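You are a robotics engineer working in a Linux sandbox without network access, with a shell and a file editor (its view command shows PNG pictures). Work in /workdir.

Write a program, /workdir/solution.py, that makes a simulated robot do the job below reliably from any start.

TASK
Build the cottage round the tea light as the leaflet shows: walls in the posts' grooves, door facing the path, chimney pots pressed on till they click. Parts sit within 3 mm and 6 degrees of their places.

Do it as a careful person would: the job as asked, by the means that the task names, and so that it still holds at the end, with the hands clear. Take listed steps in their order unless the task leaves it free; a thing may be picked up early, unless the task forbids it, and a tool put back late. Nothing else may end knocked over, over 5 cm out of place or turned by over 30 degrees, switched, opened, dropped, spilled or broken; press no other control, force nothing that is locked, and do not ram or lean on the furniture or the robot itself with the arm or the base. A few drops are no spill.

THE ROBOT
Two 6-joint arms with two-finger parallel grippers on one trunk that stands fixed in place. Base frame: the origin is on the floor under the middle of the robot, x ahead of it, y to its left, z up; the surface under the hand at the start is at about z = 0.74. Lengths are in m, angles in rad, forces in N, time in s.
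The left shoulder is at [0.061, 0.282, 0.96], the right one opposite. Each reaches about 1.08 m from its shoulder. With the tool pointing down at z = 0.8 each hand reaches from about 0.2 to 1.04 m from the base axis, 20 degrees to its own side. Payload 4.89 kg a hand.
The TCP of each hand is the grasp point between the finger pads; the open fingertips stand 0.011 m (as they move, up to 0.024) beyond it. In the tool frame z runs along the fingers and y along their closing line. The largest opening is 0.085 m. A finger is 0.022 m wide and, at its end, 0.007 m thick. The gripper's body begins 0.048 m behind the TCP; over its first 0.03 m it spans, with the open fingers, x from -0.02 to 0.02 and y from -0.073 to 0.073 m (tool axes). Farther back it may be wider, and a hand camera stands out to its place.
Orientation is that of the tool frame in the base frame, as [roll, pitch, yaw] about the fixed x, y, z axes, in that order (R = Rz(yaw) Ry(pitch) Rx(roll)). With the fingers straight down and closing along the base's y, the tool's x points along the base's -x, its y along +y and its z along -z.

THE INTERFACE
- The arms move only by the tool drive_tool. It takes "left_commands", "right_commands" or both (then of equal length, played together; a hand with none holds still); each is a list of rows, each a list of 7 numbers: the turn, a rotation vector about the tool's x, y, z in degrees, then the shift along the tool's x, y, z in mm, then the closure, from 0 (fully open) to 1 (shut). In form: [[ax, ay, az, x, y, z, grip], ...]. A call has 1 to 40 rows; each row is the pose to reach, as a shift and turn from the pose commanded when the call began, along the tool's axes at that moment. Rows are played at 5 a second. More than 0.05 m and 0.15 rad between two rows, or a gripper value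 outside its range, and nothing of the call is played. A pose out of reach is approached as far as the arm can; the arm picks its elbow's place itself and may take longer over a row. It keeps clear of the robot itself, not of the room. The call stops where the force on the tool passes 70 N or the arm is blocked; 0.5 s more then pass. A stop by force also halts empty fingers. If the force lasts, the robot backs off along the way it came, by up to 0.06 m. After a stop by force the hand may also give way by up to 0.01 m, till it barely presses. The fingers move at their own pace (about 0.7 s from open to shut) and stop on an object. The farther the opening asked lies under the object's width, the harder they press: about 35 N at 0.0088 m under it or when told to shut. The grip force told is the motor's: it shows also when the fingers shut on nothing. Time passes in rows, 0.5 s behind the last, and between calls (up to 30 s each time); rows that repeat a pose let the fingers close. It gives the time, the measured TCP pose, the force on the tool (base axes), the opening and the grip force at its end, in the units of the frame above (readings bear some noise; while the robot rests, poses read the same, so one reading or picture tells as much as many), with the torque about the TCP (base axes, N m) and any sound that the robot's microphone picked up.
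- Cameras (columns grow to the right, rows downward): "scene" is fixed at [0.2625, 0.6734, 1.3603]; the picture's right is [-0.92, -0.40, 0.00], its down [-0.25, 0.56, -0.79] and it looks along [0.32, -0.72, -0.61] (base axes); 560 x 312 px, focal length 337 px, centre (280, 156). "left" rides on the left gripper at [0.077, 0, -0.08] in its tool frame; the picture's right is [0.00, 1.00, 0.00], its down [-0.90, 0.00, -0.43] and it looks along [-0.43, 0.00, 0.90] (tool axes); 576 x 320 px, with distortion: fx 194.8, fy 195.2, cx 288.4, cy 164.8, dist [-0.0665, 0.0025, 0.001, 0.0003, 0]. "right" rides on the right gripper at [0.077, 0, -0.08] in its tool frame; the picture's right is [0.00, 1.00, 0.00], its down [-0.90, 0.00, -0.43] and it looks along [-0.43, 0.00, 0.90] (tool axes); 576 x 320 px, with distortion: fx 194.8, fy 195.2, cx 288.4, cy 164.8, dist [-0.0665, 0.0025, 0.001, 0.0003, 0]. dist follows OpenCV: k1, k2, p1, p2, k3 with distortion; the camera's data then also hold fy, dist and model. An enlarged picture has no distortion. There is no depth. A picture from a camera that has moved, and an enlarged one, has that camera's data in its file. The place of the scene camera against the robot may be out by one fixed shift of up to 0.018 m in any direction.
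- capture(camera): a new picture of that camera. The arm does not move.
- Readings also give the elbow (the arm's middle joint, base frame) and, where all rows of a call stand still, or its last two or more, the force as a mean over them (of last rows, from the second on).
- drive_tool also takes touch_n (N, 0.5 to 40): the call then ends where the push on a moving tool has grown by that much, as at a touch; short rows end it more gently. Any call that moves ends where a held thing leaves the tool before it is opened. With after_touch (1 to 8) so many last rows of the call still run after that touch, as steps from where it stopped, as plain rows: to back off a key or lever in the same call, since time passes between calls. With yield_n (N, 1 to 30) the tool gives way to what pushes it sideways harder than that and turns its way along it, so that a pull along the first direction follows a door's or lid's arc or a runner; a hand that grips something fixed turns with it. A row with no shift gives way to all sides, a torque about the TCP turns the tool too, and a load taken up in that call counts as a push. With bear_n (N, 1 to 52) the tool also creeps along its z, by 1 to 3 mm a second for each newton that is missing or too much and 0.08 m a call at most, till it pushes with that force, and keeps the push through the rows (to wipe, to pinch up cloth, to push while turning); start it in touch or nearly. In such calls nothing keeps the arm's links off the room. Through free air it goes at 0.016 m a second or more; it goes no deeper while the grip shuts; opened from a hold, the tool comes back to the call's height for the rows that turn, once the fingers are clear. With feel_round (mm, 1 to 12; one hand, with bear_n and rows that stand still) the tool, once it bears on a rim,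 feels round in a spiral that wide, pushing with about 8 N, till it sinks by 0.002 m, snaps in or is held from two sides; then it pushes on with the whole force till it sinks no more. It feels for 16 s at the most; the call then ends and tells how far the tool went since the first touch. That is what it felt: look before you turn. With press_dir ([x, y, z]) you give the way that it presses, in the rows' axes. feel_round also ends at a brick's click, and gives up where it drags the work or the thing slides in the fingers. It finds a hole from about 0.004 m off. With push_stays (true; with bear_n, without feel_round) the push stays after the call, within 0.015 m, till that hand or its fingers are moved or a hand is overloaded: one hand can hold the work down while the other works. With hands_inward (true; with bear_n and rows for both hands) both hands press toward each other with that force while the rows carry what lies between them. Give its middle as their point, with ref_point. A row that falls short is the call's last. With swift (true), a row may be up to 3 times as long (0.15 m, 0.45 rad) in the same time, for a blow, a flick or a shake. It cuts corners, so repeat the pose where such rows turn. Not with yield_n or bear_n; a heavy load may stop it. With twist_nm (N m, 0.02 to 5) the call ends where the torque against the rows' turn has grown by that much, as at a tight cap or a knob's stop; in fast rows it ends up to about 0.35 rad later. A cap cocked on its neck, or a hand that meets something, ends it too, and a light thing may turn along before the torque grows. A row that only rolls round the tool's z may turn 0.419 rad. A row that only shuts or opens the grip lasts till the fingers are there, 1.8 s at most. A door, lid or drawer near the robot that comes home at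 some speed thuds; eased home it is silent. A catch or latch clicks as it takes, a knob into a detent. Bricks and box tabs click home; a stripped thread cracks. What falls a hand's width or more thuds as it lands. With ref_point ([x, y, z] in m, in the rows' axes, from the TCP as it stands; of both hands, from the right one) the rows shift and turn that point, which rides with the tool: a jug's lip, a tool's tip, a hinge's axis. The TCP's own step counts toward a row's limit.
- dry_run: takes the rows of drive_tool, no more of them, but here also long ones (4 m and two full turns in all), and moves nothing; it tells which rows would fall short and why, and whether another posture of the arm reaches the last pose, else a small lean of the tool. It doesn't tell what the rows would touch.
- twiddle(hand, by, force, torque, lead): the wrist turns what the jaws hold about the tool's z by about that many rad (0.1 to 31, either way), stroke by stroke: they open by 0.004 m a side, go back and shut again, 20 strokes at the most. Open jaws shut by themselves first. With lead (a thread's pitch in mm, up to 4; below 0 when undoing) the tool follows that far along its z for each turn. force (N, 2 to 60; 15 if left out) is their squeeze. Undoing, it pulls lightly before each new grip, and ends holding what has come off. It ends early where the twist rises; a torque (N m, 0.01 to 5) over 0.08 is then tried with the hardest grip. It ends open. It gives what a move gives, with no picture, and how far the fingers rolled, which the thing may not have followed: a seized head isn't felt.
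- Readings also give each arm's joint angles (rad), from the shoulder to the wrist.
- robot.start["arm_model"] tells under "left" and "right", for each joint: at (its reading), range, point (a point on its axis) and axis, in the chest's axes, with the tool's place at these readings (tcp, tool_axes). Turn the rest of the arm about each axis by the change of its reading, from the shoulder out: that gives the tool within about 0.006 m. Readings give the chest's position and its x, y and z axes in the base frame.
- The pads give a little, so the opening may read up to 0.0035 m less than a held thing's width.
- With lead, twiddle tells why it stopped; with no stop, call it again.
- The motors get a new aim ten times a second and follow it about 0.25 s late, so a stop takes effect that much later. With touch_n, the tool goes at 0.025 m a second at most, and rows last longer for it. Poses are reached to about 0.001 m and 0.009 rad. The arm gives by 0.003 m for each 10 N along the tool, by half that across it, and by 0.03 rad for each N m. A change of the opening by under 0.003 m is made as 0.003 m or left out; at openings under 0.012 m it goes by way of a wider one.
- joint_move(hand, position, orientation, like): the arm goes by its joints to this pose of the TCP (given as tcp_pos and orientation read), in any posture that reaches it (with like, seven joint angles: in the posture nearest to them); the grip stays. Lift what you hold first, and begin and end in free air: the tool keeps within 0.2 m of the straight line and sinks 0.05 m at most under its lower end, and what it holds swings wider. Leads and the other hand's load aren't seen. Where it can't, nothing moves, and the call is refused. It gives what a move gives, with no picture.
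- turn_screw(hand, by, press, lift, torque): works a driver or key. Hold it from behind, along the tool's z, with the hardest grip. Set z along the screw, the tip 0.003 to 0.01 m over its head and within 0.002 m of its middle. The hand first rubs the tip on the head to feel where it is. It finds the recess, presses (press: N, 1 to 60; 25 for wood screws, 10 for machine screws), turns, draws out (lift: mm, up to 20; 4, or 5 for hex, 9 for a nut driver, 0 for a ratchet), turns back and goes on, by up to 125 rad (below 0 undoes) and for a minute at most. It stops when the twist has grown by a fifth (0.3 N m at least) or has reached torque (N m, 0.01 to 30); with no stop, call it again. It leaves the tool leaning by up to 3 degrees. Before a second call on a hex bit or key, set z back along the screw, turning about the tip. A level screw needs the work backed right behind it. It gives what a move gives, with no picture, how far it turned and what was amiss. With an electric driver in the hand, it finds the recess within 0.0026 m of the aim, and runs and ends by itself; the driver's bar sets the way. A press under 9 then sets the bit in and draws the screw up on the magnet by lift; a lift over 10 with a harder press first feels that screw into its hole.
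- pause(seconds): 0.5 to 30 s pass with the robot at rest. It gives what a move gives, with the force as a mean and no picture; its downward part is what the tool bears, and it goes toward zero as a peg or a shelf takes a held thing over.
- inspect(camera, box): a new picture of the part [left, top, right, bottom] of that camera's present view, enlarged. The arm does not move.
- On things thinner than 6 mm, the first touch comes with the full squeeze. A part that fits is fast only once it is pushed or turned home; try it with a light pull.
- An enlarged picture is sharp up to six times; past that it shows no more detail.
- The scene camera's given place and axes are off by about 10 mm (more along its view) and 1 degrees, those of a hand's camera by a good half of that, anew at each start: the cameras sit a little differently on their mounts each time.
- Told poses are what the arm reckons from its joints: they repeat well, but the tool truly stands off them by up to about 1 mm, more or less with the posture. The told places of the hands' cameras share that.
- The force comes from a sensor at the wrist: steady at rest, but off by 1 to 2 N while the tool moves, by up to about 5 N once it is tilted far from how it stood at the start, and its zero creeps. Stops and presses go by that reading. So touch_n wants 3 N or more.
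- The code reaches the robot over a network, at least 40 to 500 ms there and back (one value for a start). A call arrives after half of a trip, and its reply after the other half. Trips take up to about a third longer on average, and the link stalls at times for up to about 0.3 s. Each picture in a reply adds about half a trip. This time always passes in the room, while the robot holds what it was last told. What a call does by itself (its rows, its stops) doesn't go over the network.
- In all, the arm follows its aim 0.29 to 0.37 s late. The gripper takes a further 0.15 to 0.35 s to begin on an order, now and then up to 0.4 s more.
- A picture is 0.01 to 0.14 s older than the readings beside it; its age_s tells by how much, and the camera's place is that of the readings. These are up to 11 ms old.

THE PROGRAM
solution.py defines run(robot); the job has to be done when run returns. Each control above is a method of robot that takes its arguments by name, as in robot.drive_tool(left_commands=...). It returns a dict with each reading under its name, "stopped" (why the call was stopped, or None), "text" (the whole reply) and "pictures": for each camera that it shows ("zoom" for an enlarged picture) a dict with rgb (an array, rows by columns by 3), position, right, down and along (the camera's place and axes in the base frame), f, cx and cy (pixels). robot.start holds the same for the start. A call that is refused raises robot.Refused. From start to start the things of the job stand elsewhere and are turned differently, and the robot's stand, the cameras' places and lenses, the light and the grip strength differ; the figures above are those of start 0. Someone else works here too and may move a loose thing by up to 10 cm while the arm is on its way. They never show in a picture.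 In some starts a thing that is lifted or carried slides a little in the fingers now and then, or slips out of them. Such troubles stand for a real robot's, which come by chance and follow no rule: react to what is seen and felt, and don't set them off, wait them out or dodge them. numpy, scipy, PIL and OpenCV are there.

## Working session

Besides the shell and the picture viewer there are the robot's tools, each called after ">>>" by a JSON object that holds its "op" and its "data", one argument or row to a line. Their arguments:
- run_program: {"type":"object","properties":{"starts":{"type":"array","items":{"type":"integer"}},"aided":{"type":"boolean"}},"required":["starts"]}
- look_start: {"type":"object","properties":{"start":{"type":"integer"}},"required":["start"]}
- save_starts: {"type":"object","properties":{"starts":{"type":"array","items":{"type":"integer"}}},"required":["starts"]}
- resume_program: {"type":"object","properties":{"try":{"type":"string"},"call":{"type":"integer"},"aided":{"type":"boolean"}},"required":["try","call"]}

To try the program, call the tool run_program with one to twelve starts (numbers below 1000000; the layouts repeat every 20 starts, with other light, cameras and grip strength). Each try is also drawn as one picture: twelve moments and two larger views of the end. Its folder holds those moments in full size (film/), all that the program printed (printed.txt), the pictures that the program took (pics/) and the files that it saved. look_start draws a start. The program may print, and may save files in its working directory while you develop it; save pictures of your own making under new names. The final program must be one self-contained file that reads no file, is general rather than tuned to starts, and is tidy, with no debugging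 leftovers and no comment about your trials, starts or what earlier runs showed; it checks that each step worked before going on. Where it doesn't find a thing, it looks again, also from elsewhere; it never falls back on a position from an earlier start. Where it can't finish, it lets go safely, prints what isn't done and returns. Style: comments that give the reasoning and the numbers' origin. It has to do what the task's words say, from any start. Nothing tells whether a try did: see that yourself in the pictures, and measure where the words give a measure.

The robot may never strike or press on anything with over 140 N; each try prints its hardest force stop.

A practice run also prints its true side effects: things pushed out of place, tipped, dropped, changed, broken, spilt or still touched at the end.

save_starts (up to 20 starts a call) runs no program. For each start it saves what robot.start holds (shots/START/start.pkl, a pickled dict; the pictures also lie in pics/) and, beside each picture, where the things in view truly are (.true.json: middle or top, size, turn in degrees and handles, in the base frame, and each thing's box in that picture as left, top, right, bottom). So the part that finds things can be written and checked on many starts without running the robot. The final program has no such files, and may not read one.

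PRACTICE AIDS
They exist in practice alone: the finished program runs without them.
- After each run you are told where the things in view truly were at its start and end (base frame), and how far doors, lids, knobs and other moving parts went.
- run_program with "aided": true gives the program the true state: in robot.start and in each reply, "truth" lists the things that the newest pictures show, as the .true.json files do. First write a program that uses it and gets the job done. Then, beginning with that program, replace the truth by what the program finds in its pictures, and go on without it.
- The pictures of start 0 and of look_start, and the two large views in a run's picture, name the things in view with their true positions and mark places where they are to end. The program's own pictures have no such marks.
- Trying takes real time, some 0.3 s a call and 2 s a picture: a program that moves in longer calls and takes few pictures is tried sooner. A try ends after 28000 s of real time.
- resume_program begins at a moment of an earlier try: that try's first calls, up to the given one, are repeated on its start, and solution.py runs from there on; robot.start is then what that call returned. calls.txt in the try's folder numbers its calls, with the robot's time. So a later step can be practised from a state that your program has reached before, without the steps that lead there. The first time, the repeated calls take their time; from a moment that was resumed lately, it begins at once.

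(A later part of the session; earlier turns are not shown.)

```bash
cd /workdir && cat src/c_vision.py src/d_arm.py
```

```text
# ---------------------------------------------------------------- pictures

def camera_pose(picture):
    axes = np.c_[picture["right"], picture["down"], picture["along"]]
    return pose(Rotation.from_matrix(axes).as_matrix(), picture["position"])


class View:
    """An undistorted picture of a hand camera, with what stood in front of the camera."""

    def __init__(self, picture, arm, gap):
        self.rgb = picture["rgb"].astype(np.float32)
        self.smooth = cv2.GaussianBlur(self.rgb, (0, 0), 0.7)
        self.size = np.array(self.rgb.shape[1::-1])
        self.f = picture["f"]
        self.centre = np.array([picture["cx"], picture["cy"]]) - 0.5  # as array indices
        self.arm, self.gap = arm, gap
        self.reckoned = camera_pose(picture) @ inverse(arm.told_mount)
        self.mend = np.eye(4)  # see anchor()

    @property
    def tool(self):
        return self.mend @ self.arm.frame @ self.reckoned

    @property
    def camera(self):
        return self.tool @ self.arm.mount

    def colour(self):
        """Hue (0 red, 90 yellow, 135 green) and strength, which is 0 on the board, lit or not."""
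        r, g, b = np.moveaxis(np.log((self.smooth + 3) / self.arm.grey), 2, 0)
        return np.degrees(np.arctan2(g - b, r - g)), np.hypot(r - g, g - b)

    def scale(self, point):
        """Pixels per metre at that point."""
        return self.f / max(carry(inverse(self.camera), point)[2], 0.02)

    def pixels(self, in_camera):
        return self.centre + self.f * in_camera[..., :2] / np.maximum(in_camera[..., 2:], 1e-3)

    def project(self, points):
        return self.pixels(carry(inverse(self.camera), points))

    def ray(self, pixel):
        return unit(self.camera[:3, :3] @ np.r_[(np.asarray(pixel) - self.centre) / self.f, 1.0])

    def at_height(self, pixel, z):
        eye, ray = self.camera[:3, 3], self.ray(pixel)
        return eye + ray * (z - eye[2]) / min(ray[2], -0.05)

    def inside(self, pixels, border=0):
        return ((pixels >= border) & (pixels <= self.size - 1 - border)).all(-1)

    def sample(self, image, pixels):
        grid = pixels.astype(np.float32)
        return cv2.remap(image, grid[..., 0], grid[..., 1], cv2.INTER_LINEAR,
                         borderMode=cv2.BORDER_REPLICATE)

    def outline(self, things, margin=0.0):
        """The pixels that the (shape, pose) things cover, each grown by margin."""
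        mask = np.zeros(self.rgb.shape[:2], np.uint8)
        for shape, t in things:
            seen = inverse(self.camera) @ t
            for solid in shape.solids:
                corners = carry(seen, solid.corners + margin * np.sign(solid.corners - solid.middle))
                if corners[:, 2].max() > 10 * MM:
                    corners[:, 2] = np.maximum(corners[:, 2], 10 * MM)
                    hull = cv2.convexHull(np.round(self.pixels(corners) * 4).astype(np.int32))
                    cv2.fillConvexPoly(mask, hull, 1, shift=2)
        return mask.astype(bool)

    def fingers(self):
        return self.outline([(hand_shape(self.gap, True), self.tool)], 1 * MM)


# ---------------------------------------------------------------- fitting a shape to edges

STEP = 0.5  # px between samples across an edge
FAINT = 0.02  # relative change of colour per px that counts as half an edge; grain gives less


class Edges:
    """What one picture shows across each of a shape's edges, for one assumed pose."""

    def __init__(self, view, shape, seen, others, reach):
        eye = inverse(seen)[:3, 3]
        self.scale = view.f / np.linalg.norm(eye - shape.middle)  # px per m
        points, along = shape.edge_points(eye, max(5 / self.scale, shape.radius / 30))
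        in_camera = carry(seen, points)
        pixels = view.pixels(in_camera)
        tangents = view.pixels(carry(seen, points + along * 0.1 * MM)) - pixels
        # An edge seen end-on has no direction in the picture.
        keep = view.inside(pixels, 3) & (np.linalg.norm(tangents, axis=1) > 0.02 * MM * self.scale)
        camera = view.camera
        for other, t in [(hand_shape(view.gap, True), view.tool)] + list(others):
            local = inverse(t) @ camera
            if keep.any():
                keep[keep] = ~other.hides(carry(local, in_camera[keep]), local[:3, 3], 0.3 * MM)
        self.view, self.points, self.pixels = view, points[keep], pixels[keep]
        tangents = unit(tangents[keep])
        self.normals = tangents[:, ::-1] * (-1, 1)
        half = int(np.clip(reach * self.scale, 3, 60) / STEP)
        self.offsets = np.arange(-half, half + 1) * STEP
        self.slope = self.strength = np.zeros((0, len(self.offsets)))
        if keep.any():
            across = np.arange(-half - 1, half + 2) * STEP
            grid = self.pixels[:, None] + across[:, None] * self.normals[:, None]
            colours = sum(view.sample(view.smooth, grid + k * tangents[:, None])
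                          for k in (-2, -1, 0, 1, 2)) / 5
            self.slope = np.linalg.norm(colours[:, 2:] - colours[:, :-2], axis=2) / (2 * STEP)
            contrast = self.slope / (np.linalg.norm(colours[:, 1:-1], axis=2) + 40)
            self.strength = contrast ** 2 / (contrast ** 2 + FAINT ** 2)

    def moved(self, seen):
        """How far the edges move across themselves (px) when the shape is seen so."""
        return ((self.view.pixels(carry(seen, self.points)) - self.pixels) * self.normals).sum(1)

    def peaks(self):
        """Strength at the sharpest point of each picture edge (else 0), and its exact offset."""
        g = np.pad(self.slope, ((0, 0), (1, 1)), constant_values=np.inf)
        left, mid, right = g[:, :-2], g[:, 1:-1], g[:, 2:]
        # Sharpening rings an edge with weaker ones up to 3 px away.
        top = (mid >= left) & (mid > right) & (mid > 0.5 * ndimage.maximum_filter1d(mid, 13, axis=1))
        with np.errstate(all="ignore"):
            fine = np.where(top, 0.5 * (left - right) / (left - 2 * mid + right), 0.0)
        return np.where(top, self.strength, 0.0), self.offsets + STEP * fine


class Fit:
    """Result of fit(): the parameters, their standard errors, and the share of edge found."""

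    def __init__(self, x, error, support, count):
        self.x, self.error, self.support, self.count = x, error, support, count


def fit(sights, spread, search=True, start=None):
    """Finds the parameters x, about 0 within spread, that lay shapes' edges on the pictures'.

    A sight is (view, shape, seen, others): seen(x) is the shape's pose in that camera's frame,
    others are (shape, pose) that may hide it. Parameters with spread 0 stay as they are.
    """
    spread = np.asarray(spread, float)
    free = np.flatnonzero(spread)
    x = np.zeros(len(spread)) if start is None else np.array(start, float)
    rng = np.random.default_rng(0)
    result = Fit(x, spread, 0.0, 0)

    def linearise(width):
        rows = []
        for view, shape, seen, others in sights:
            here = seen(x)
            steps = [seen(x + 0.01 * spread * np.eye(len(x))[i]) for i in free]
            travel = np.sqrt(sum(((carry(s, shape.corners[::3]) - carry(here, shape.corners[::3]))
                                  ** 2).sum(1).max() for s in steps)) * 100
            edges = Edges(view, shape, here, others, width * travel)
            if len(edges.points):
                rows.append((edges, np.stack([edges.moved(s) for s in steps], 1) * 100))
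        return rows

    # First a wide random search, narrowed round by round, so that no near edge misleads the fit.
    for width in (1.0, 0.35) if search else ():
        rows = linearise(2 * width)
        if not rows:
            return result
        best, cloud = np.zeros((1, len(free))), np.eye(len(free)) * width
        for blur in (0.2, 0.1, 0.05, 0.03):
            tries = np.vstack([best, best[rng.integers(len(best), size=1200)]
                               + rng.normal(size=(1200, len(free))) @ cloud])
            score = -0.004 * ((tries + x[free] / spread[free]) ** 2).sum(1)
            total = sum(len(edges.points) for edges, _ in rows)
            for edges, jacobian in rows:
                soft = max(1.0, blur * width * np.median(np.linalg.norm(jacobian, axis=1))) / STEP
                strength = edges.peaks()[0]
                field = np.zeros_like(strength)
                for k in range(-int(2.5 * soft), int(2.5 * soft) + 1):
                    field = np.maximum(field, ndimage.shift(strength, (0, k), order=0)
                                       * np.exp(-0.5 * (k / soft) ** 2))
                at = np.rint(tries @ jacobian.T / STEP).astype(int) + field.shape[1] // 2
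                at = np.clip(at, 0, field.shape[1] - 1)
                score += field[np.arange(len(field)), at].sum(1) / total
            best = tries[np.argsort(-score)[:25]]
            cloud = np.linalg.cholesky(0.25 * np.cov(best.T).reshape(len(free), -1)
                                       + (0.5 * blur * width) ** 2 * np.eye(len(free))).T
        x[free] += best[0] * spread[free]

    # Then least squares on the nearest edges, with the odd ones weighted down.
    for gate in (2.5, 1.5, 1.0):
        rows = linearise(0.0)
        if not rows:
            return result
        peaks = [edges.peaks() for edges, _ in rows]
        jacobian = np.vstack([j for _, j in rows])
        step = np.zeros(len(free))
        for _ in range(6):
            miss, weight = [], []
            for (edges, j), (strength, offset) in zip(rows, peaks):
                off = offset - (j @ step)[:, None]
                liking = strength * np.exp(-0.5 * (off / gate) ** 2)
                pick = np.arange(len(off)), liking.argmax(1)
                miss.append(off[pick])
                weight.append(liking[pick])
            miss, weight = np.concatenate(miss), np.concatenate(weight)
            # Neighbouring points err alike, so a point counts as if good to 1 px only.
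            normal = jacobian.T @ (jacobian * weight[:, None]) + np.eye(len(free))
            step += np.linalg.solve(normal, jacobian.T @ (weight * miss) - step - x[free] / spread[free])
        x[free] += step * spread[free]
        error = np.zeros(len(x))
        error[free] = np.sqrt(np.diag(np.linalg.inv(normal))) * spread[free]
        result = Fit(x, error, weight.mean(), len(weight))
    return result


def fit_pose(views, shape, guess, spread, others=(), axes=None, give=0.0):
    """Refines a pose; spread is 3 shifts (mm) and 3 turns (degrees).

    The shifts run along the frame axes and the turns go about it; left out, that is the shape's
    own frame moved to its middle. give (mm) is how far each later view may be off the first.
    """
    axes = guess @ pose(at=shape.middle) if axes is None else axes
    local = inverse(axes) @ guess

    def placed(x):
        return axes @ pose(rot_of(x[3:6]), x[:3]) @ local

    def seen(back, i, x):
        return back @ shift(*x[3 + 3 * i:6 + 3 * i] * (i > 0)) @ placed(x)

    sights = [(view, shape, functools.partial(seen, inverse(view.camera), i), others)
              for i, view in enumerate(views)]
    result = fit(sights, np.r_[np.array(spread[:3]) * MM, np.radians(spread[3:]),
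                               [give * MM] * (3 * len(views) - 3)])
    result.pose = placed(result.x)
    return result


def anchor(view, landmarks, others):
    """Shifts a view so that the (shape, pose) landmarks show where they are known to be.

    An arm errs by a millimetre or so. What is then measured in this view is right against the
    landmarks all the same. Returns the share of their edges that was found.
    """
    back = inverse(view.camera)
    sights = [(view, shape, lambda x, t=t: back @ shift(*-x) @ t,
               [other for other in others if other[1] is not t]) for shape, t in landmarks]
    result = fit(sights, [1.2 * MM] * 3)
    if result.support > 0.4:
        view.mend = shift(*result.x) @ view.mend
    return result.support


# ---------------------------------------------------------------- the base, and the camera's mount

def blobs(mask, least):
    """The connected patches of a mask with at least so many pixels, largest first."""
    count, labels, stats, _ = cv2.connectedComponentsWithStats(mask.astype(np.uint8))
    order = sorted(range(1, count), key=lambda i: -stats[i, cv2.CC_STAT_AREA])
    return [labels == i for i in order if stats[i, cv2.CC_STAT_AREA] >= least]


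def centroid(mask):
    return np.argwhere(mask).mean(0)[::-1]


def lawns(view):
    """Green patches with their holes filled. Warm light leaves no other thing's green over red."""
    r, g, b = np.moveaxis(view.smooth, 2, 0)
    green = ndimage.binary_opening((g > r * 1.02) & (g > b * 1.2) & (g > 25), iterations=1)
    return [ndimage.binary_fill_holes(m) for m in blobs(green, 300)]


def spot_base(view, table_z):
    """The base's rough pose from one picture, or None: a green oblong of its size with a path."""
    z = table_z + (BOARD_HIGH + BASE_HIGH) * MM
    for lawn in lawns(view):
        rim = max(cv2.findContours(lawn.astype(np.uint8), cv2.RETR_EXTERNAL, cv2.CHAIN_APPROX_NONE)[0],
                  key=len)[:, 0]
        ground = np.array([view.at_height(p, z)[:2] for p in rim], np.float32)
        middle, sides, angle = cv2.minAreaRect(ground / np.float32(MM))
        if abs(max(sides) - 187) > 22 or abs(min(sides) - 147) > 20:
            continue
        whole = cv2.fillConvexPoly(np.zeros(lawn.shape, np.uint8), cv2.convexHull(rim), 1)
        blue = view.smooth[..., 2]
        stones = ndimage.binary_erosion(whole, iterations=2) & (blue > 1.7 * np.median(blue[lawn]))
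        if stones.sum() < 0.01 * lawn.sum():
            continue
        t = shift(*np.array(middle) * MM, z) @ turn("z", angle + 90 * (sides[1] > sides[0]))
        path = carry(inverse(t), view.at_height(centroid(stones), z))
        return t if path[0] < 0 else t @ turn("z", 180)
    return None


def calibrate(views):
    """Finds how the camera truly sits on the hand, and sets the arm's work frame on the base.

    The views show the base from differently turned and tilted hands. Only the true mount makes
    them all agree. The sockets' dark spots give the first answer and all edges the final one.
    """
    arm, origin = views[0].arm, np.zeros(3)
    sockets = np.array([(x, y, -1.2) for x, y in SOCKETS + [TREE_SOCKET]]) * MM
    pairs = []
    for view in views:
        seen = np.zeros(view.rgb.shape[:2], bool)
        for lawn in lawns(view)[:1]:
            green = view.smooth[..., 1]
            seen = ndimage.binary_erosion(lawn, iterations=3) & (green < 0.68 * np.median(green[lawn]))
        for spot in blobs(seen & ~view.fingers(), 15):
            miss = np.linalg.norm(sockets - view.at_height(centroid(spot), 0.0), axis=1)
            if miss.min() < 25 * MM:
                pairs.append((view, sockets[miss.argmin()], centroid(spot)))
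    if len(pairs) < 3 * len(views):
        raise Trouble("too few of the base's sockets show")

    def mount(x):
        return arm.told_mount @ nudged(np.eye(4), x[:6], origin)

    def base(x):
        return nudged(np.eye(4), np.r_[x[6:9], 0, 0, x[9]], origin)

    def seen(view, x):
        return inverse(view.tool @ mount(x)) @ base(x)

    # The mount is said to be off by some 6 mm and 0.6 degrees.
    spread = np.array([0.008] * 3 + [0.012] * 3 + [0.02, 0.02, 0.02, 0.1])
    rough = least_squares(
        lambda x: np.concatenate([v.pixels(carry(seen(v, x), p)) - q for v, p, q in pairs] + [x / spread]),
        np.zeros(10), loss="soft_l1", x_scale=spread)
    result = fit([(v, BASE, functools.partial(seen, v), []) for v in views], spread,
                 search=False, start=rough.x)
    if result.support < 0.6:
        raise Trouble("the pictures of the base do not agree")
    arm.mount, arm.frame = mount(result.x), inverse(base(result.x)) @ arm.frame

    # The board round the base is a neutral grey, which gives this camera's colour cast.
    round_base = np.array([(x, y, -BASE_HIGH) for x in range(-145, 146, 5) for y in range(-120, 121, 5)
                           if abs(x) > 110 or abs(y) > 90]) * MM
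    greys = []
    for view in views:
        pixels = view.project(round_base)
        greys.append(view.sample(view.smooth, pixels[view.inside(pixels)][None])[0] + 1)
    greys = np.vstack(greys)
    arm.grey = np.median(greys / greys[:, 1:2], axis=0)


# ---------------------------------------------------------------- an arm

DOWN = pose(np.diag([-1.0, 1.0, -1.0]))  # fingers down, the camera on the robot's side
WIDEST = 0.085
LINK_RADIUS = 0.06  # of the wrist's housings and the forearm


def lifted(t, height):
    return shift(z=height) @ t


def blend(a, b, extra_turn, step, turn_step):
    """Poses from a (left out) to b: lean and yaw change evenly, the yaw by extra_turn more."""
    leans = [vector_of(rot_onto(-UP, t[:3, 2])) for t in (a, b)]
    yaws = [heading(pose(rot_of(-lean)) @ t @ DOWN) for lean, t in zip(leans, (a, b))]
    swing = wrapped(yaws[1] - yaws[0]) + extra_turn
    turning = abs(swing) + np.degrees(np.linalg.norm(leans[1] - leans[0]))
    count = max(1, int(np.ceil(max(np.linalg.norm(b[:3, 3] - a[:3, 3]) / step, turning / turn_step))))
    return [pose(rot_of(leans[0] + k * (leans[1] - leans[0])), a[:3, 3] + k * (b[:3, 3] - a[:3, 3]))
            @ turn("z", yaws[0] + k * swing) @ DOWN for k in np.arange(1, count + 1) / count]


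class Arm:
    """One arm with its hand and camera. All poses that it takes and gives are in the work frame.

    Each arm errs in its own way, so each has its own idea of where that frame lies.
    """

    def __init__(self, robot, side):
        self.robot, self.side = robot, side
        self.sign = 1 if side == "left" else -1
        self.frame = np.eye(4)  # takes the robot's base frame to the work frame
        self.read(robot.start)
        self.commanded = self.reckoned
        self.closure = 0.0
        self.lens = robot.start["pictures"][side]
        self.told_mount = self.mount = inverse(self.reckoned) @ camera_pose(self.lens)
        self.grey = np.ones(3)
        self.held = None

        model = robot.start["arm_model"][side]
        point, axis = np.array(model["point"]), np.array(model["axis"])
        chest = pose(np.transpose(robot.start["chest axes"]), robot.start["chest position"])
        self.shoulder = chest @ pose(at=point[0])
        self.upper = np.linalg.norm(np.cross(point[3] - point[1], axis[1]))
        self.fore = np.linalg.norm(np.cross(point[4] - point[3], axis[1]))
        self.inward = (point[5] - point[0]) @ axis[1]
        self.knuckle = abs((point[6] - point[5]) @ axis[5])
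        self.length = abs((model["tcp"] - point[5]) @ axis[6])

    def read(self, reply):
        self.reply = reply
        rot = Rotation.from_euler("xyz", reply[self.side + "_orientation"]).as_matrix()
        self.reckoned = pose(rot, reply[self.side + "_tcp_pos"])
        self.gap = reply[self.side + "_finger_gap"]

    @property
    def tool(self):
        return self.frame @ self.reckoned

    @property
    def aim(self):
        return self.frame @ self.commanded

    @property
    def force(self):
        return self.frame[:3, :3] @ self.reply[self.side + "_wrist_force"]

    def posture(self, t):
        """(elbow's bend, wrist's roll, points along the arm) for the tool at t; None out of reach.

        The limits keep some way off the stretched elbow, the roll's stops at 175 degrees and the
        wrist's dead point, where the tool lies along the elbow's axis.
        """
        shoulder = self.frame @ self.shoulder
        x, y, z, tcp = (inverse(shoulder) @ t)[:3].T
        wrist = tcp - self.length * z
        radius = max(np.hypot(wrist[0], wrist[1]), 0.2)
        azimuth = np.arctan2(wrist[1], wrist[0]) - np.arcsin(self.inward / radius)
        out = np.array([np.cos(azimuth), np.sin(azimuth), 0.0])
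        across = np.array([-out[1], out[0], 0.0])
        onward = unit((z @ out) * UP - z[2] * out)
        knuckle = wrist - self.knuckle * onward
        far, high = knuckle @ out, knuckle[2]
        cosine = (far ** 2 + high ** 2 - self.upper ** 2 - self.fore ** 2) / (2 * self.upper * self.fore)
        bend = np.arccos(np.clip(cosine, -1, 1))
        roll = np.degrees(np.arctan2(y @ onward, -x @ onward))
        if not 0.28 < bend < 2.7 or abs(roll) > 168 or abs(z @ across) > 0.9 or radius < 0.25:
            return None
        rise = np.arctan2(high, far) + np.arctan2(self.fore * np.sin(bend), self.upper + self.fore * cosine)
        elbow = self.upper * (np.cos(rise) * out + np.sin(rise) * UP)
        outer = knuckle - self.inward * across
        points = [wrist, (wrist + knuckle) / 2, knuckle, (knuckle + outer) / 2]
        return bend, roll, carry(shoulder, np.vstack([points, np.linspace(outer, elbow, 7)]))

    def within_reach(self, t, pivot):
        """t, leant towards the shoulder about pivot as far as it takes to reach it with ease."""
        axis = unit(np.cross(pivot - (self.frame @ self.shoulder)[:3, 3], UP))
        for lean in range(0, 46, 5):
            leant = nudged(t, np.r_[0, 0, 0, axis * np.radians(lean)], pivot)
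            posture = self.posture(leant)
            if posture and posture[0] > 0.45:
                return leant
        return None

    def drive(self, path, whole=False, **options):
        """Plays the poses as rows; returns why the robot stopped, or None.

        The motors' aim moves in steps of 1 mm along the tool's axes. With whole, the rows are
        rounded to them, so that a straight push does not start with a stray step sideways.
        """
        while len(path):
            back, rows = inverse(self.aim), []
            for t in path[:40]:
                step = back @ t
                swing, travel = np.degrees(vector_of(step)), step[:3, 3] / MM
                if rows and np.linalg.norm(swing) > 150:
                    break
                rows.append(np.r_[swing, travel.round() if whole else travel, self.closure])
            reply = self.robot.drive_tool(**{self.side + "_commands": np.array(rows).tolist()}, **options)
            self.read(reply)
            if reply["stopped"]:
                self.commanded = self.reckoned
                return reply["stopped"]
            self.commanded = self.commanded @ pose(rot_of(np.radians(rows[-1][:3])), rows[-1][3:6] * MM)
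            path = path[len(rows):]
        return None

    def corrected(self, target):
        """What to command so that the tool reads target, given how far it is off its aim now."""
        return self.aim @ inverse(self.tool) @ target

    def slide(self, travel, step, **options):
        """Moves straight by the vector travel, in rows of that length."""
        count = max(1, round(np.linalg.norm(travel) / step))
        return self.drive([pose(at=travel * k / count) @ self.aim for k in range(1, count + 1)],
                          whole=True, **options)

    def set_gap(self, gap):
        self.closure = float(np.clip(1 - gap / WIDEST, 0, 1))
        self.drive([self.aim])

    def settle(self, target, point):
        """Brings the point, given in the tool frame, as near as can be to where target has it.

        The aim moves in steps of 1 mm and 0.5 degrees, but the readings are ten times finer. A
        step of tilt swings a far point by part of a millimetre, and so serves as a vernier.
        """
        for _ in range(5):
            miss = inverse(self.tool) @ target
            wanted, level = np.degrees(vector_of(miss)), self.tool[:2, :3]
            best = []
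            for about_x, about_y, along_z in itertools.product((0, -1, 1), repeat=3):
                swing = (np.round(wanted * 2) + (about_x, about_y, 0)) / 2
                rot = rot_of(np.radians(swing))
                needed = (carry(miss, point) - rot @ point) / MM
                options = np.round(needed) + [(i, 0, along_z) for i in (0, -1, 1)]
                for travel in options:
                    cost = (np.sum((level @ (travel - needed)) ** 2) + 0.02 * np.sum((travel - needed) ** 2)
                            + 0.15 * np.sum((swing - wanted) ** 2))
                    moves = swing.any() or travel.any()
                    best.append((cost + 0.03 * moves, moves, pose(rot, travel * MM)))
            _, moves, step = min(best, key=lambda option: option[0])
            if not moves:
                break
            stopped = self.drive(blend(self.aim, self.aim @ step, 0, 0.01, 3) + [self.aim @ step])
            if stopped:
                return stopped
        return None

    def look(self, points, margin=8 * MM):
        """An enlarged picture that takes in the points, with a margin round them."""
        lens = self.lens
        seen = carry(inverse(self.tool @ self.mount), np.atleast_2d(points))
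        flat = seen[:, :2] / np.maximum(seen[:, 2:], 0.02)
        rim = margin / np.median(seen[:, 2])
        corners = np.clip([flat.min(0) - rim, flat.max(0) + rim], -1.8, 1.8)
        corners *= 1 + lens.get("dist", [0])[0] * (corners ** 2).sum(1, keepdims=True) * 0.8
        corners = corners * lens["f"] + (lens["cx"], lens["cy"])
        full = np.array(lens["rgb"].shape[1::-1])
        size = full * np.clip(((corners[1] - corners[0]) / full).max(), 1 / 6, 1)
        low = np.clip(corners.mean(0) - size / 2, 0, full - size)
        reply = self.robot.inspect(camera=self.side, box=[int(round(v)) for v in (*low, *(low + size))])
        return View(reply["pictures"]["zoom"], self, self.gap)
```

```bash
cd /workdir && cat src/e_parts.py src/f_room.py
```

```text
# ---------------------------------------------------------------- kinds of parts

class Kind:
    """What is known of a kind of part.

    colour: least and greatest hue and least strength of its paint; painted: the solids with it.
    spins: turns about its z that leave it the same; twins: turns that leave much the same outline.
    holds: (height of the pads' middle, turn of the closing line, width) for each way to grip it.
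    bites: how far the fingertips may reach past that middle, best first.
    entry: how deep it slides into its place.
    """

    def __init__(self, name, shape, colour, painted, spins, twins, holds, bites, entry):
        self.name, self.shape, self.colour, self.spins, self.twins = name, shape, colour, spins, twins
        self.holds = [(shift(z=high * MM) @ turn("z", yaw), width * MM) for high, yaw, width in holds]
        self.bites, self.entry = np.array(bites) * MM, entry * MM
        self.round = len(spins) > 4
        paint = Shape(shape.solids[painted])
        self.paint_middle, self.paint_radius = paint.middle, paint.radius
        self.paint = paint.corners[ConvexHull(paint.corners).vertices] - paint.middle

    def mask(self, view):
        hue, strength = view.colour
        return (self.colour[0] < hue) & (hue < self.colour[1]) & (strength > self.colour[2])


ALL_ROUND = range(0, 360, 15)
WHOLE = slice(None)
OVER = turn("x", 180)
# The tea light's white is the table's, so it is told by its flame.
TEA_LIGHT = Kind("tea light", LIGHT, (57, 100, 0.4), slice(1, None), ALL_ROUND, [OVER],
                 [(14, 0, 37)], (5.5, 3.5, 1.5), 6)
CORNER_POST = Kind("post", POST, (30, 64, 0.3), slice(0, 4), [0],
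                   [flip @ turn("z", a) for flip in (np.eye(4), OVER) for a in (0, 90, 180, 270)],
                   [(64, a, 18) for a in (0, 90, 180, 270)], (14, 10, 6, 3), 10)
PLAIN_WALL, WINDOW_WALL, DOOR_WALL = (
    Kind(name, shape, (10, 100, 0.07), WHOLE, [0, 180], [turn("y", a) for a in (90, 180, 270)],
         [(64, a, 4) for a in (0, 180)], (12, 8), POST_HIGH)
    for name, shape in (("plain wall", LONG_WALL), ("window wall", SHORT_WALL), ("door wall", LONG_WALL)))
COTTAGE_ROOF = Kind("roof", ROOF, (5, 33, 0.55), slice(1, 3), [0, 180], [turn("z", 90)],
                    [(49, a, 14) for a in (0, 180)], (7, 5, 3), 7)
CHIMNEY_POT = Kind("chimney pot", POT, (25, 56, 0.33), WHOLE, ALL_ROUND, [OVER],
                   [(11, 0, 18)], (8, 6, 4, 2), 11)
FIR_TREE = Kind("fir tree", TREE, (125, 170, 0.4), slice(2, None), ALL_ROUND, [OVER],
                [(15, 0, 28)], (9, 6, 3), 10)


class Part:
    """One part: where it was last seen (None when lost), and where it is to go once it sits."""

    def __init__(self, kind, t=None):
        self.kind, self.pose = kind, t
        self.seated = False


# ---------------------------------------------------------------- telling a part's pose from pictures

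def tilt(t):
    return angle_between(t[:3, 2], UP)


def ground(point):
    """Height of the base, board or table under a point."""
    x, y = np.abs(point[:2]) / MM
    return MM * (0 if x < 92 and y < 72 else BOARD_Z if x < 155 and y < 380 else TABLE_Z)


def patches(view, kind, known, point):
    """(patches of a kind's paint that no known thing explains, the pixels that those things hide).

    The patches must be of a size that such a part can have near point.
    """
    hidden = view.outline(known, 1.5 * MM) | view.fingers()
    size = kind.paint_radius * view.scale(point)
    mask = kind.mask(view) & ~hidden
    if size > 15:
        mask = ndimage.binary_opening(mask, iterations=1)
    found = [ndimage.binary_fill_holes(m) for m in blobs(mask, max(4, 0.12 * size ** 2))]
    return [m for m in found if np.ptp(np.argwhere(m), axis=0).max() < 3.2 * size + 2], hidden


def meeting_point(views, pixels):
    """The point nearest to the sight lines through the pixels."""
    across = [np.eye(3) - np.outer(*[v.ray(p)] * 2) for v, p in zip(views, pixels)]
    return np.linalg.solve(sum(across), sum(a @ v.camera[:3, 3] for a, v in zip(across, views)))


@functools.cache
def orientations(is_round):
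    """Rotations some 12 degrees apart; a round part needs none about its own axis."""
    k = np.arange(300)
    z = 1 - k / 149.5
    axes = np.c_[np.sqrt(1 - z * z) * np.cos(2.39996 * k), np.sqrt(1 - z * z) * np.sin(2.39996 * k), z]
    return np.array([rot_onto(UP, axis) @ turn("z", a)[:3, :3] for axis in axes
                     for a in ([0] if is_round else range(0, 180, 12))])


def outline_poses(kind, views, masks, hiddens, middle):
    """The poses, well apart, whose outlines match the masks best; the first is an upright one.

    Outlines are compared by how far they reach in twelve directions. A part may reach past its
    mask where something hides it.
    """
    rots = orientations(kind.round)
    spokes = np.einsum("nij,pj->npi", rots, kind.paint)
    middles = np.tile(middle, (len(rots), 1))
    rose = np.array([[np.cos(a), np.sin(a)] for a in np.arange(12) * np.pi / 6])
    borders = []
    for mask, hidden in zip(masks, hiddens):
        pixels = np.argwhere(mask)[:, ::-1]
        u, v = pixels[(pixels @ rose.T).argmax(0)].T
        cut = ndimage.binary_dilation(hidden, iterations=3, border_value=1)[v, u]
        borders.append(((pixels @ rose.T).max(0), cut))
    for _ in range(3):
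        normal, pull, cost = 1e-3 * np.eye(3), np.zeros_like(middles), np.zeros(len(rots))
        for view, (border, cut) in zip(views, borders):
            short = (border - (view.project(spokes + middles[:, None]) @ rose.T).max(1)) / view.scale(middle)
            short = np.where(cut & (short < 0), 0.2 * short, short)
            ways = rose @ view.camera[:3, :2].T
            normal, pull, cost = normal + ways.T @ ways, pull + short @ ways, cost + np.abs(short).mean(1)
        middles += pull @ np.linalg.inv(normal)
    order = np.argsort(cost)
    picked = [next(i for i in order if rots[i, 2, 2] > 0.9999)]
    for i in order:
        if len(picked) < 5 and all(np.trace(rots[i].T @ rots[j]) < 2.9 for j in picked):  # 18 degrees
            picked.append(i)
    return [pose(rots[i], middles[i] - rots[i] @ kind.paint_middle) for i in picked]


def merit(result):
    """Edges found count for a pose and edges missing count against it."""
    return result.count * (result.support - 0.55)


def painted_share(kind, views, t, known):
    """How much of the part's paint shows where the pose t has it."""
    shares = []
    for view in views:
        points = carry(t, 0.8 * kind.paint + kind.paint_middle)
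        pixels = view.project(points)
        free = ~view.fingers()
        keep = view.inside(pixels)
        for shape, at in known:
            keep &= ~shape.hides(carry(inverse(at), points), carry(inverse(at), view.camera[:3, 3]), 0.0)
        u, v = np.rint(pixels[keep]).astype(int).T
        shares += list(ndimage.binary_fill_holes(kind.mask(view))[v, u][free[v, u]])
    return np.mean(shares) if shares else 0.0


def read_pose(kind, views, point, known):
    """Fits of a part of that kind near point, the best first; none if its paint doesn't show."""
    masks, hiddens = [], []
    for view in views:
        found, hidden = patches(view, kind, known, point)
        if not found:
            return []
        masks.append(min(found, key=lambda m: np.linalg.norm(centroid(m) - view.project(point))))
        hiddens.append(hidden)
    middle = meeting_point(views, [centroid(m) for m in masks])
    about_paint = pose(at=kind.paint_middle)
    slack = 1.0 + 0.03 * kind.paint_radius / MM

    def refined(t):
        t = fit_pose(views, kind.shape, t, [slack] * 3 + [8, 8, 0 if kind.round else 8], known,
                     axes=t @ about_paint).pose
        return fit_pose(views, kind.shape, t, [0.7, 0.7, 0.7, 2, 2, 0 if kind.round else 2], known, give=0.4)

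    fits = sorted(map(refined, outline_poses(kind, views, masks, hiddens, middle)), key=merit, reverse=True)
    fits += [refined(fits[0].pose @ about_paint @ twin @ inverse(about_paint)) for twin in kind.twins]
    return sorted(fits, key=merit, reverse=True)


def stood_up(kind, views, result, known):
    """The fit made exactly upright on the ground, if that suits the pictures as well."""
    t = result.pose
    foot = ground(t[:3, 3]) - kind.shape.corners[:, 2].min()
    if tilt(t) > 8 or abs(t[2, 3] - foot) > 4 * MM:
        return result
    upright = shift(*carry(t, kind.shape.middle)[:2], foot) @ turn("z", heading(t))
    other = fit_pose(views, kind.shape, upright, [1, 1, 0.5, 0, 0, 0 if kind.round else 2], known, give=0.4)
    return other if other.support > result.support - 0.06 else result


# ---------------------------------------------------------------- the room: what is where, and ways through it

HERE = np.eye(4)
FIXED = [(HOLDERS, HERE), (LEAFLET, HERE), (NEIGHBOURS, HERE)]
HOUSE = np.array([HOUSE_X, 0, POST_HIGH]) * MM
ROW, TURN_ROW = 0.04, 7.5  # m and degrees a row in free air; the robot allows 0.05 and 8.6


def view_pose(arm, point, yaw, lean, distance, pitch=None):
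    """The tool pose from which the camera sees point from so far, looking along yaw.

    The sight line leans by lean from the vertical. The fingers fill the picture from 34 degrees
    off the tool's axis, so for a flatter sight line the tool is pitched too.
    """
    pitch = min(0, 30 - lean) if pitch is None else pitch
    t = turn("z", yaw) @ turn("y", pitch) @ DOWN
    eye = point + distance * (turn("z", yaw) @ turn("y", -lean))[:3, 2]
    return arm.within_reach(pose(t[:3, :3], eye - t[:3, :3] @ arm.mount[:3, 3]), point)


def vantage(arm):
    """Where an idle arm waits: clear of the other, with a slanting view of the cottage."""
    return view_pose(arm, HOUSE, -55 * arm.sign, 55, 0.43)


class Room:
    """The parts, the fixed things and both arms; moves the arms without touching any of them."""

    def __init__(self, robot):
        self.robot = robot
        self.left, self.right = self.arms = Arm(robot, "left"), Arm(robot, "right")
        self.parts = []

    def other(self, arm):
        return self.right if arm is self.left else self.left

    def things(self, *but):
        """Everything above the table that is known, as (shape, pose)."""
        return FIXED + [(part.kind.shape, part.pose) for part in self.parts
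                        if part.pose is not None and part not in but]

    def nearest_arm(self, point):
        return min(self.arms, key=lambda arm: np.linalg.norm((arm.frame @ arm.shoulder)[:3, 3] - point))

    def leeway(self, arm, t, gap, things, enough, load=None, rival=None, table=True):
        """The least room, up to enough, round the hand at t; -1 if the arm can't be there.

        load is the (shape, pose in the tool frame) that it carries, rival the other hand's pose.
        """
        def body(of, at):
            posture = of.posture(at)
            hand = carry(at, [(0, 0, -0.03), (0, 0, -0.1), (0, 0, -0.17), (0.05, 0, -0.1)])
            return posture and (posture[2], np.vstack([posture[2], hand]))

        mine, theirs = body(arm, t), body(self.other(arm), self.other(arm).tool if rival is None else rival)
        if not mine or theirs and np.linalg.norm(mine[1][:, None] - theirs[1], axis=2).min() < 2.2 * LINK_RADIUS:
            return -1.0
        things = [(TABLE, HERE)] * table + things
        for shape, at in things:
            links = carry(inverse(at), mine[0])
            if (np.linalg.norm(links - shape.middle, axis=1).min() < shape.radius + LINK_RADIUS
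                    and min(solid.distance(links).min() for solid in shape.solids) < LINK_RADIUS):
                return -1.0
        if load:
            enough = load[0].clearance(t @ load[1], things, enough)
        return hand_shape(gap).clearance(t, things, enough)

    def route(self, arm, goal):
        """Rows up, over and down to goal at the lowest height that is clear; None if none is."""
        start, things = arm.aim, self.things(arm.held and arm.held[0])
        load = arm.held and (arm.held[0].kind.shape, arm.held[1])

        def free(a, b, extra_turn, needed):
            return all(self.leeway(arm, t, arm.gap, things, needed, load) >= needed
                       for t in blend(a, b, extra_turn, 0.012, 5))

        def rows(*legs):
            # The arm follows a third of a second late, so a corner's row is repeated.
            found = []
            for a, b, extra_turn in legs:
                if not np.allclose(a, b, atol=1e-5):
                    found += blend(a, b, extra_turn, ROW, TURN_ROW) + [b]
            return found

        turns = 0, 360 * np.sign(wrapped(heading(start @ DOWN) - heading(goal @ DOWN)))
        for extra_turn in turns:
            if free(start, goal, extra_turn, 15 * MM):
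                return rows((start, goal, extra_turn))
        for height in max(start[2, 3], goal[2, 3]) + np.arange(0, 0.26, 0.02):
            tops = [lifted(t, height - t[2, 3]) for t in (start, goal)]
            for extra_turn in turns:
                if (free(*tops, extra_turn, 12 * MM) and free(lifted(start, 10 * MM), tops[0], 0, 1 * MM)
                        and free(tops[1], goal, 0, 1 * MM)):
                    return rows((start, tops[0], 0), (*tops, extra_turn), (tops[1], goal, 0))
        return None

    def travel(self, arm, goal):
        """Takes the hand to goal, by way of a place high up near the robot if there's no other."""
        if arm is not None and not self.waiting(self.other(arm)) and self.other(arm).held is None:
            self.rest(self.other(arm))
        self.go(arm, goal)

    def go(self, arm, goal):
        path = self.route(arm, goal)
        if path is None:
            raise Trouble(f"no clear way for the {arm.side} hand")
        stopped = arm.drive(path)
        if stopped:
            raise Trouble(f"the {arm.side} hand was stopped: {stopped}")

    def waiting(self, arm):
        return np.allclose(arm.aim, vantage(arm), atol=0.01)

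    def rest(self, arm):
        if not self.waiting(arm):
            self.go(arm, vantage(arm))

    def observe(self, arm, points, lean, distance, earlier=(), but=(), margin=8 * MM):
        """A picture of the points from the handiest free side, well apart from earlier views."""
        points = np.atleast_2d(points)
        middle, things = points.mean(0), self.things(*but)
        options = []
        for yaw, farther in itertools.product(range(-180, 180, 30), (0, 0.05, 0.12)):
            t = view_pose(arm, middle, yaw, lean, distance + farther)
            if t is None:
                continue
            eye = carry(t, arm.mount[:3, 3])
            alike = [angle_between(eye - middle, view.camera[:3, 3] - middle) for view in earlier]
            hidden = np.zeros(len(points), bool)
            for shape, at in things:
                hidden |= shape.hides(carry(inverse(at), points), carry(inverse(at), eye), -1 * MM)
            cost = (np.linalg.norm(vector_of(inverse(arm.aim) @ t)) + abs(arm.posture(t)[1]) / 150
                    + 12 * hidden.mean() + 20 * farther + sum(max(0, 40 - a) / 6 for a in alike))
            options.append((cost, t))
        for _, t in sorted(options, key=lambda option: option[0]):
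            if self.leeway(arm, t, arm.gap, self.things(), 20 * MM, rival=vantage(self.other(arm))) >= 20 * MM:
                self.travel(arm, t)
                return arm.look(points, margin)
        raise Trouble(f"the {arm.side} camera finds no place to look from")
```

```bash
cd /workdir && cat src/g_search.py src/h_grasp.py
```

```text
# ---------------------------------------------------------------- finding the base and the parts

SURE = 0.6  # share of a part's edges that a true fit finds; false ones stay under a half


def find_base(room):
    """Looks for the base from above, then has each arm take its own measure of it."""
    table_z = 0.74  # given; the pictures then correct it
    arm, base = room.right, None

    def overhead(arm, x, y):
        high = lifted(arm.aim, max(0.0, table_z + 0.38 - arm.aim[2, 3]))
        goal = shift(x, y, table_z + 0.38) @ DOWN
        arm.drive(blend(arm.aim, high, 0, ROW, TURN_ROW) + blend(high, goal, 0, ROW, TURN_ROW) + [goal])

    overhead(room.left, 0.45, 0.45)
    for x, y in ((0.62, -0.12), (0.5, -0.05), (0.72, -0.1), (0.55, -0.35), (0.6, 0.12)):
        overhead(arm, x, y)
        base = spot_base(arm.look([(x, y, table_z)], margin=1.0), table_z)
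        if base is not None:
            break
    else:
        raise Trouble("the cottage's base is nowhere to be seen")
    room.left.frame = room.right.frame = inverse(base)

    # Four views with the hand turned and pitched differently pin down the camera's mount.
    whole = BASE.corners
    for arm in (room.left, room.right):
        views = []
        for extra in (0, 20, -20):
            for yaw, lean, pitch in ((0, 42, -25), (70 * arm.sign, 15, 0), (0, 15, 20), (-80 * arm.sign, 15, 0)):
                room.travel(arm, view_pose(arm, np.zeros(3), yaw + extra, lean, 0.26, pitch))
                views.append(arm.look(whole, 25 * MM))
            try:
                calibrate(views)
                break
            except Trouble as trouble:
                if extra < 0:
                    raise trouble
                views = []
        if arm is room.left:
            room.right.frame = room.left.frame
            find_walls(room, arm)
    find_posts(room, room.right)


def corners_of(shape, poses):
    return np.vstack([carry(t, shape.corners) for t in poses])


def find_posts(room, arm):
    """Reads from the grooves in their tops how the posts in the rack are turned."""
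    places = [pose(at=np.array(p) * MM) for p in RACK]
    others = [(POST, t) for t in places]
    for pair in (places[:2], places[2:]):
        tops = [carry(t, (0, 0, POST_HIGH * MM)) for t in pair]
        view = room.observe(arm, tops, 8, 0.17, margin=30 * MM)
        for t in pair:
            near = room.things() + [other for other in others if other[1] is not t]
            fits = [fit_pose([view], POST, t @ turn("z", yaw), [1, 1, 0.5, 0, 0, 2], near)
                    for yaw in (0, 90, 180, 270)]
            best = max(fits, key=merit)
            note("post", best.pose, [round(merit(f)) for f in fits], best.support)
            room.parts.append(Part(CORNER_POST, best.pose if best.support > SURE else None))


def red_share(view, shape, t, known):
    """How much of a wall's face is painted red, as the door is."""
    face = view.outline([(shape, t)], -1.5 * MM) & ~view.fingers()
    hue, strength = view.colour
    return (face & (hue < 38) & (strength > 0.7)).sum() / max(face.sum(), 1)


def find_walls(room, arm):
    """Tells the walls in the slots apart by their length and by the red door."""
    places = [pose(at=np.array(p) * MM) @ turn("z", 90) for p in SLOTS]
    found = []
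    for pair in (places[:2], places[2:]):
        points = corners_of(LONG_WALL, pair)
        room.travel(arm, view_pose(arm, points.mean(0), 0, 25, 0.25))
        view = arm.look(points)
        for t in pair:
            near = FIXED + [(LONG_WALL, other) for other in places if other is not t]
            fits = {shape: fit_pose([view], shape, t, [3, 0.7, 0.5, 1, 0, 1], near)
                    for shape in (LONG_WALL, SHORT_WALL)}
            shape = max(fits, key=lambda s: fits[s].support)
            red = red_share(view, shape, fits[shape].pose, near)
            note("wall", fits[shape].pose, [round(f.support, 2) for f in fits.values()], red)
            if fits[shape].support > SURE:
                kind = WINDOW_WALL if shape is SHORT_WALL else DOOR_WALL if red > 0.05 else PLAIN_WALL
                found.append(Part(kind, fits[shape].pose))
    for kind in (PLAIN_WALL, WINDOW_WALL, WINDOW_WALL, DOOR_WALL):
        part = next((p for p in found if p.kind is kind and p not in room.parts), None)
        room.parts.append(part or Part(kind))


def study(room, part, point):
    """Looks closely at a point from two sides or more; True if the part is there."""
    kind, arm = part.kind, room.nearest_arm(point)
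    reach = kind.shape.radius + 12 * MM
    points = point + 0.5 * kind.paint_radius * np.vstack([np.eye(3)[:2], -np.eye(3)[:2]])
    known, views = room.things(part), []
    for lean in (10, 38, 38, 45):
        views.append(room.observe(arm, points, lean, 0.19 + 0.7 * reach, views, [part], reach))
        if len(views) == 1:
            found, _ = patches(views[0], kind, known, point)
            if not found:
                return False
            continue
        fits = read_pose(kind, views, point, known)
        if not fits:
            views.pop()
            continue
        best = fits[0]
        rivals = [f for f in fits if not alike(kind, f.pose, best.pose)]
        note("study", kind.name, best.pose, best.support, [round(merit(f)) for f in [best] + rivals[:1]])
        if best.support > SURE and (not rivals or merit(rivals[0]) < 0.7 * merit(best)):
            part.pose = stood_up(kind, views, best, known).pose
            return True
        if best.support < 0.45 and len(views) > 2:
            break
    return False


def alike(kind, a, b):
    """Whether two poses of a part are turned much the same, as far as one can tell."""
    return any(np.linalg.norm(vector_of(inverse(a) @ b @ turn("z", spin))) < 0.3 for spin in kind.spins)


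# Patches of the table that the camera takes in one by one: middle (mm) and the yaw to look along.
STATIONS = [((-150, -270), 0), ((40, -270), 0), ((-150, 230), 0), ((40, 230), 0),
            ((-40, 0), 60), ((-40, 0), -60), ((-40, -330), -60), ((-40, -330), 60),
            ((-40, 300), 60), ((-40, 300), -60), ((-330, -250), 0), ((-330, 250), 0)]


def search(room, wanted, near=None):
    """Looks over the table, from near outwards, till all the wanted parts are found."""
    stations = [(np.array([*xy, BOARD_Z]) * MM, yaw) for xy, yaw in STATIONS]
    if near is not None:
        stations = [(near, 0)] + sorted(stations, key=lambda s: np.linalg.norm(s[0] - near))
    for part in wanted:
        part.pose = None
    for middle, yaw in stations:
        arm = room.nearest_arm(middle)
        t = view_pose(arm, middle, yaw, 12, 0.38)
        if t is None or room.leeway(arm, t, arm.gap, room.things(), 0.02, rival=vantage(room.other(arm))) < 0.02:
            continue
        room.travel(arm, t)
        view = arm.look(middle, 0.165)
        for part in wanted:
            if part.pose is not None:
                continue
            kind = part.kind
            for patch in patches(view, kind, room.things(), middle)[0][:4]:
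                point = view.at_height(centroid(patch), BOARD_Z * MM + kind.paint_middle[2])
                whole = view.inside(np.argwhere(patch)[:, ::-1], 2).all() or kind.paint_radius > 0.04
                if whole and abs(point[1]) < 0.5 and point[0] < 0.2 and study(room, part, point):
                    break
        if all(part.pose is not None for part in wanted):
            return True
    return False


# ---------------------------------------------------------------- choosing a grasp

# Pitches of the hand about the closing line. At 14, 27 and 45 degrees a vertical push runs
# evenly over the motors' 1 mm steps.
PITCHES = (0, 14, -14, 26.5, -26.5, 37, -37, 45, -45, 53, -53, 63.5, -63.5)
SNUG = 1.2 * MM  # least room for the fingertips over the ground and round the part
LET_GO = 10 * MM  # how much wider than the part the fingers open to leave it
HOVER = 8 * MM  # how far over its place a part is held to be lined up
RETREAT = 45 * MM


class Grasp:
    """Which arm takes a part how: grip is the part's pose in the tool frame, start and seat are
    the part's poses, turned about its axis to suit that grip."""

    def __init__(self, arm, grip, width, opening, start, seat, cost):
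        self.arm, self.grip, self.width, self.opening = arm, grip, width, opening
        self.start, self.seat, self.cost = start, seat, cost


def way_up(t):
    """The steepest direction in which open fingers at t slide off what is between them."""
    return unit(UP - t[:3, 1] * t[2, 1])


def approach_height(kind, start, t, opening):
    """How far over t the fingertips are well clear of the part's top."""
    return (carry(start, kind.shape.corners)[:, 2].max() + 12 * MM
            - carry(t, hand_shape(opening, True).corners)[:, 2].min())


def strain(arm, t):
    """How awkward the tool pose t is for the arm; None if it won't do at all."""
    lean = angle_between(t[:3, 2], -UP)
    posture = lean < 70 and abs(t[2, 1]) < 0.3 and arm.posture(t)
    if not posture:
        return None
    bend, roll, _ = posture
    return (lean / 25) ** 2 + 0.6 * (roll / 120) ** 2 + 6 * max(0, 0.65 - bend) + 12 * abs(t[2, 1])


def crowding(room, arm, kind, at, t, gaps, height, things):
    """How tight it is for the hand at t, and on its way up, beside the part at at; None if too tight."""
    rival, least = vantage(room.other(arm)), 8 * MM
    loose = [thing for thing in things if thing[0] is not HOLDERS]
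    stops = [(t, gaps[0])] + [(pose(at=way_up(t) * h) @ t, gaps[1])
                              for h in np.linspace(0, height, 2 + int(height / 0.02))]
    for here, gap in stops:
        if (room.leeway(arm, here, gap, [(HOLDERS, HERE)], SNUG, rival=rival) < SNUG
                or hand_shape(max(gap, gaps[0] + 4 * MM)).clearance(here, [(kind.shape, at)], SNUG) < SNUG):
            return None
        least = room.leeway(arm, here, gap, loose, least, rival=rival, table=False)
        if least < 2 * MM:
            return None
    return 4 * (1 - least / (8 * MM)) ** 2


def choose_grasp(room, part, seats, things=None):
    """The easiest way to take the part and put it on one of the seats, or None."""
    kind, start = part.kind, part.pose
    things = room.things(part) if things is None else things
    if kind.round and 2 < tilt(start) < 178:
        start = start @ turn("z", np.degrees(np.arctan2(start[2, 1], start[2, 0])))  # its y level
    starts = [start @ turn("z", spin) for spin in kind.spins]
    ends = [seat @ turn("z", spin) for seat in seats for spin in kind.spins]

    ways, options = [], []
    for arm, (hold, width), pitch, bite in itertools.product(room.arms, kind.holds, PITCHES, kind.bites):
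        hand = hold @ turn("y", pitch) @ DOWN @ shift(z=bite - finger_tip(width))
        picks, places = ([(i, cost) for i, t in enumerate(poses) if (cost := strain(arm, t @ hand)) is not None]
                         for poses in (starts, ends))
        own = 0.2 * (kind.bites[0] - bite) / MM + (arm is not room.nearest_arm(start[:3, 3]))
        for (i, a), (j, b) in itertools.product(picks, places):
            swing = 3 - np.trace(starts[i][:3, :3].T @ ends[j][:3, :3])
            options.append((own + a + b + 0.2 * swing, len(ways), i, j))
        ways.append((arm, hand, width))

    @functools.cache
    def at_pick(way, i):
        arm, hand, width = ways[way]
        t, found = starts[i] @ hand, []
        for extra, fee in ((22 * MM, 0.0), (11 * MM, 1.0)):
            opening = min(width + extra, WIDEST)
            cost = crowding(room, arm, kind, starts[i], t, (width, opening),
                            approach_height(kind, starts[i], t, opening), things)
            if cost is not None:
                found.append((cost + fee, opening))
                if cost < 1:
                    break
        return min(found, default=None)

    @functools.cache
    def at_place(way, j):
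        arm, hand, width = ways[way]
        return crowding(room, arm, kind, ends[j], ends[j] @ hand, (width, min(width + LET_GO, WIDEST)),
                        max(RETREAT, kind.entry + 2 * HOVER), things)

    best = None
    for cost, way, i, j in sorted(options):
        if best and cost >= best.cost:
            break
        if at_pick(way, i) is not None and at_place(way, j) is not None:
            cost += at_pick(way, i)[0] + at_place(way, j)
            if not best or cost < best.cost:
                arm, hand, width = ways[way]
                best = Grasp(arm, inverse(hand), width, at_pick(way, i)[1], starts[i], ends[j], cost)
    return best
```

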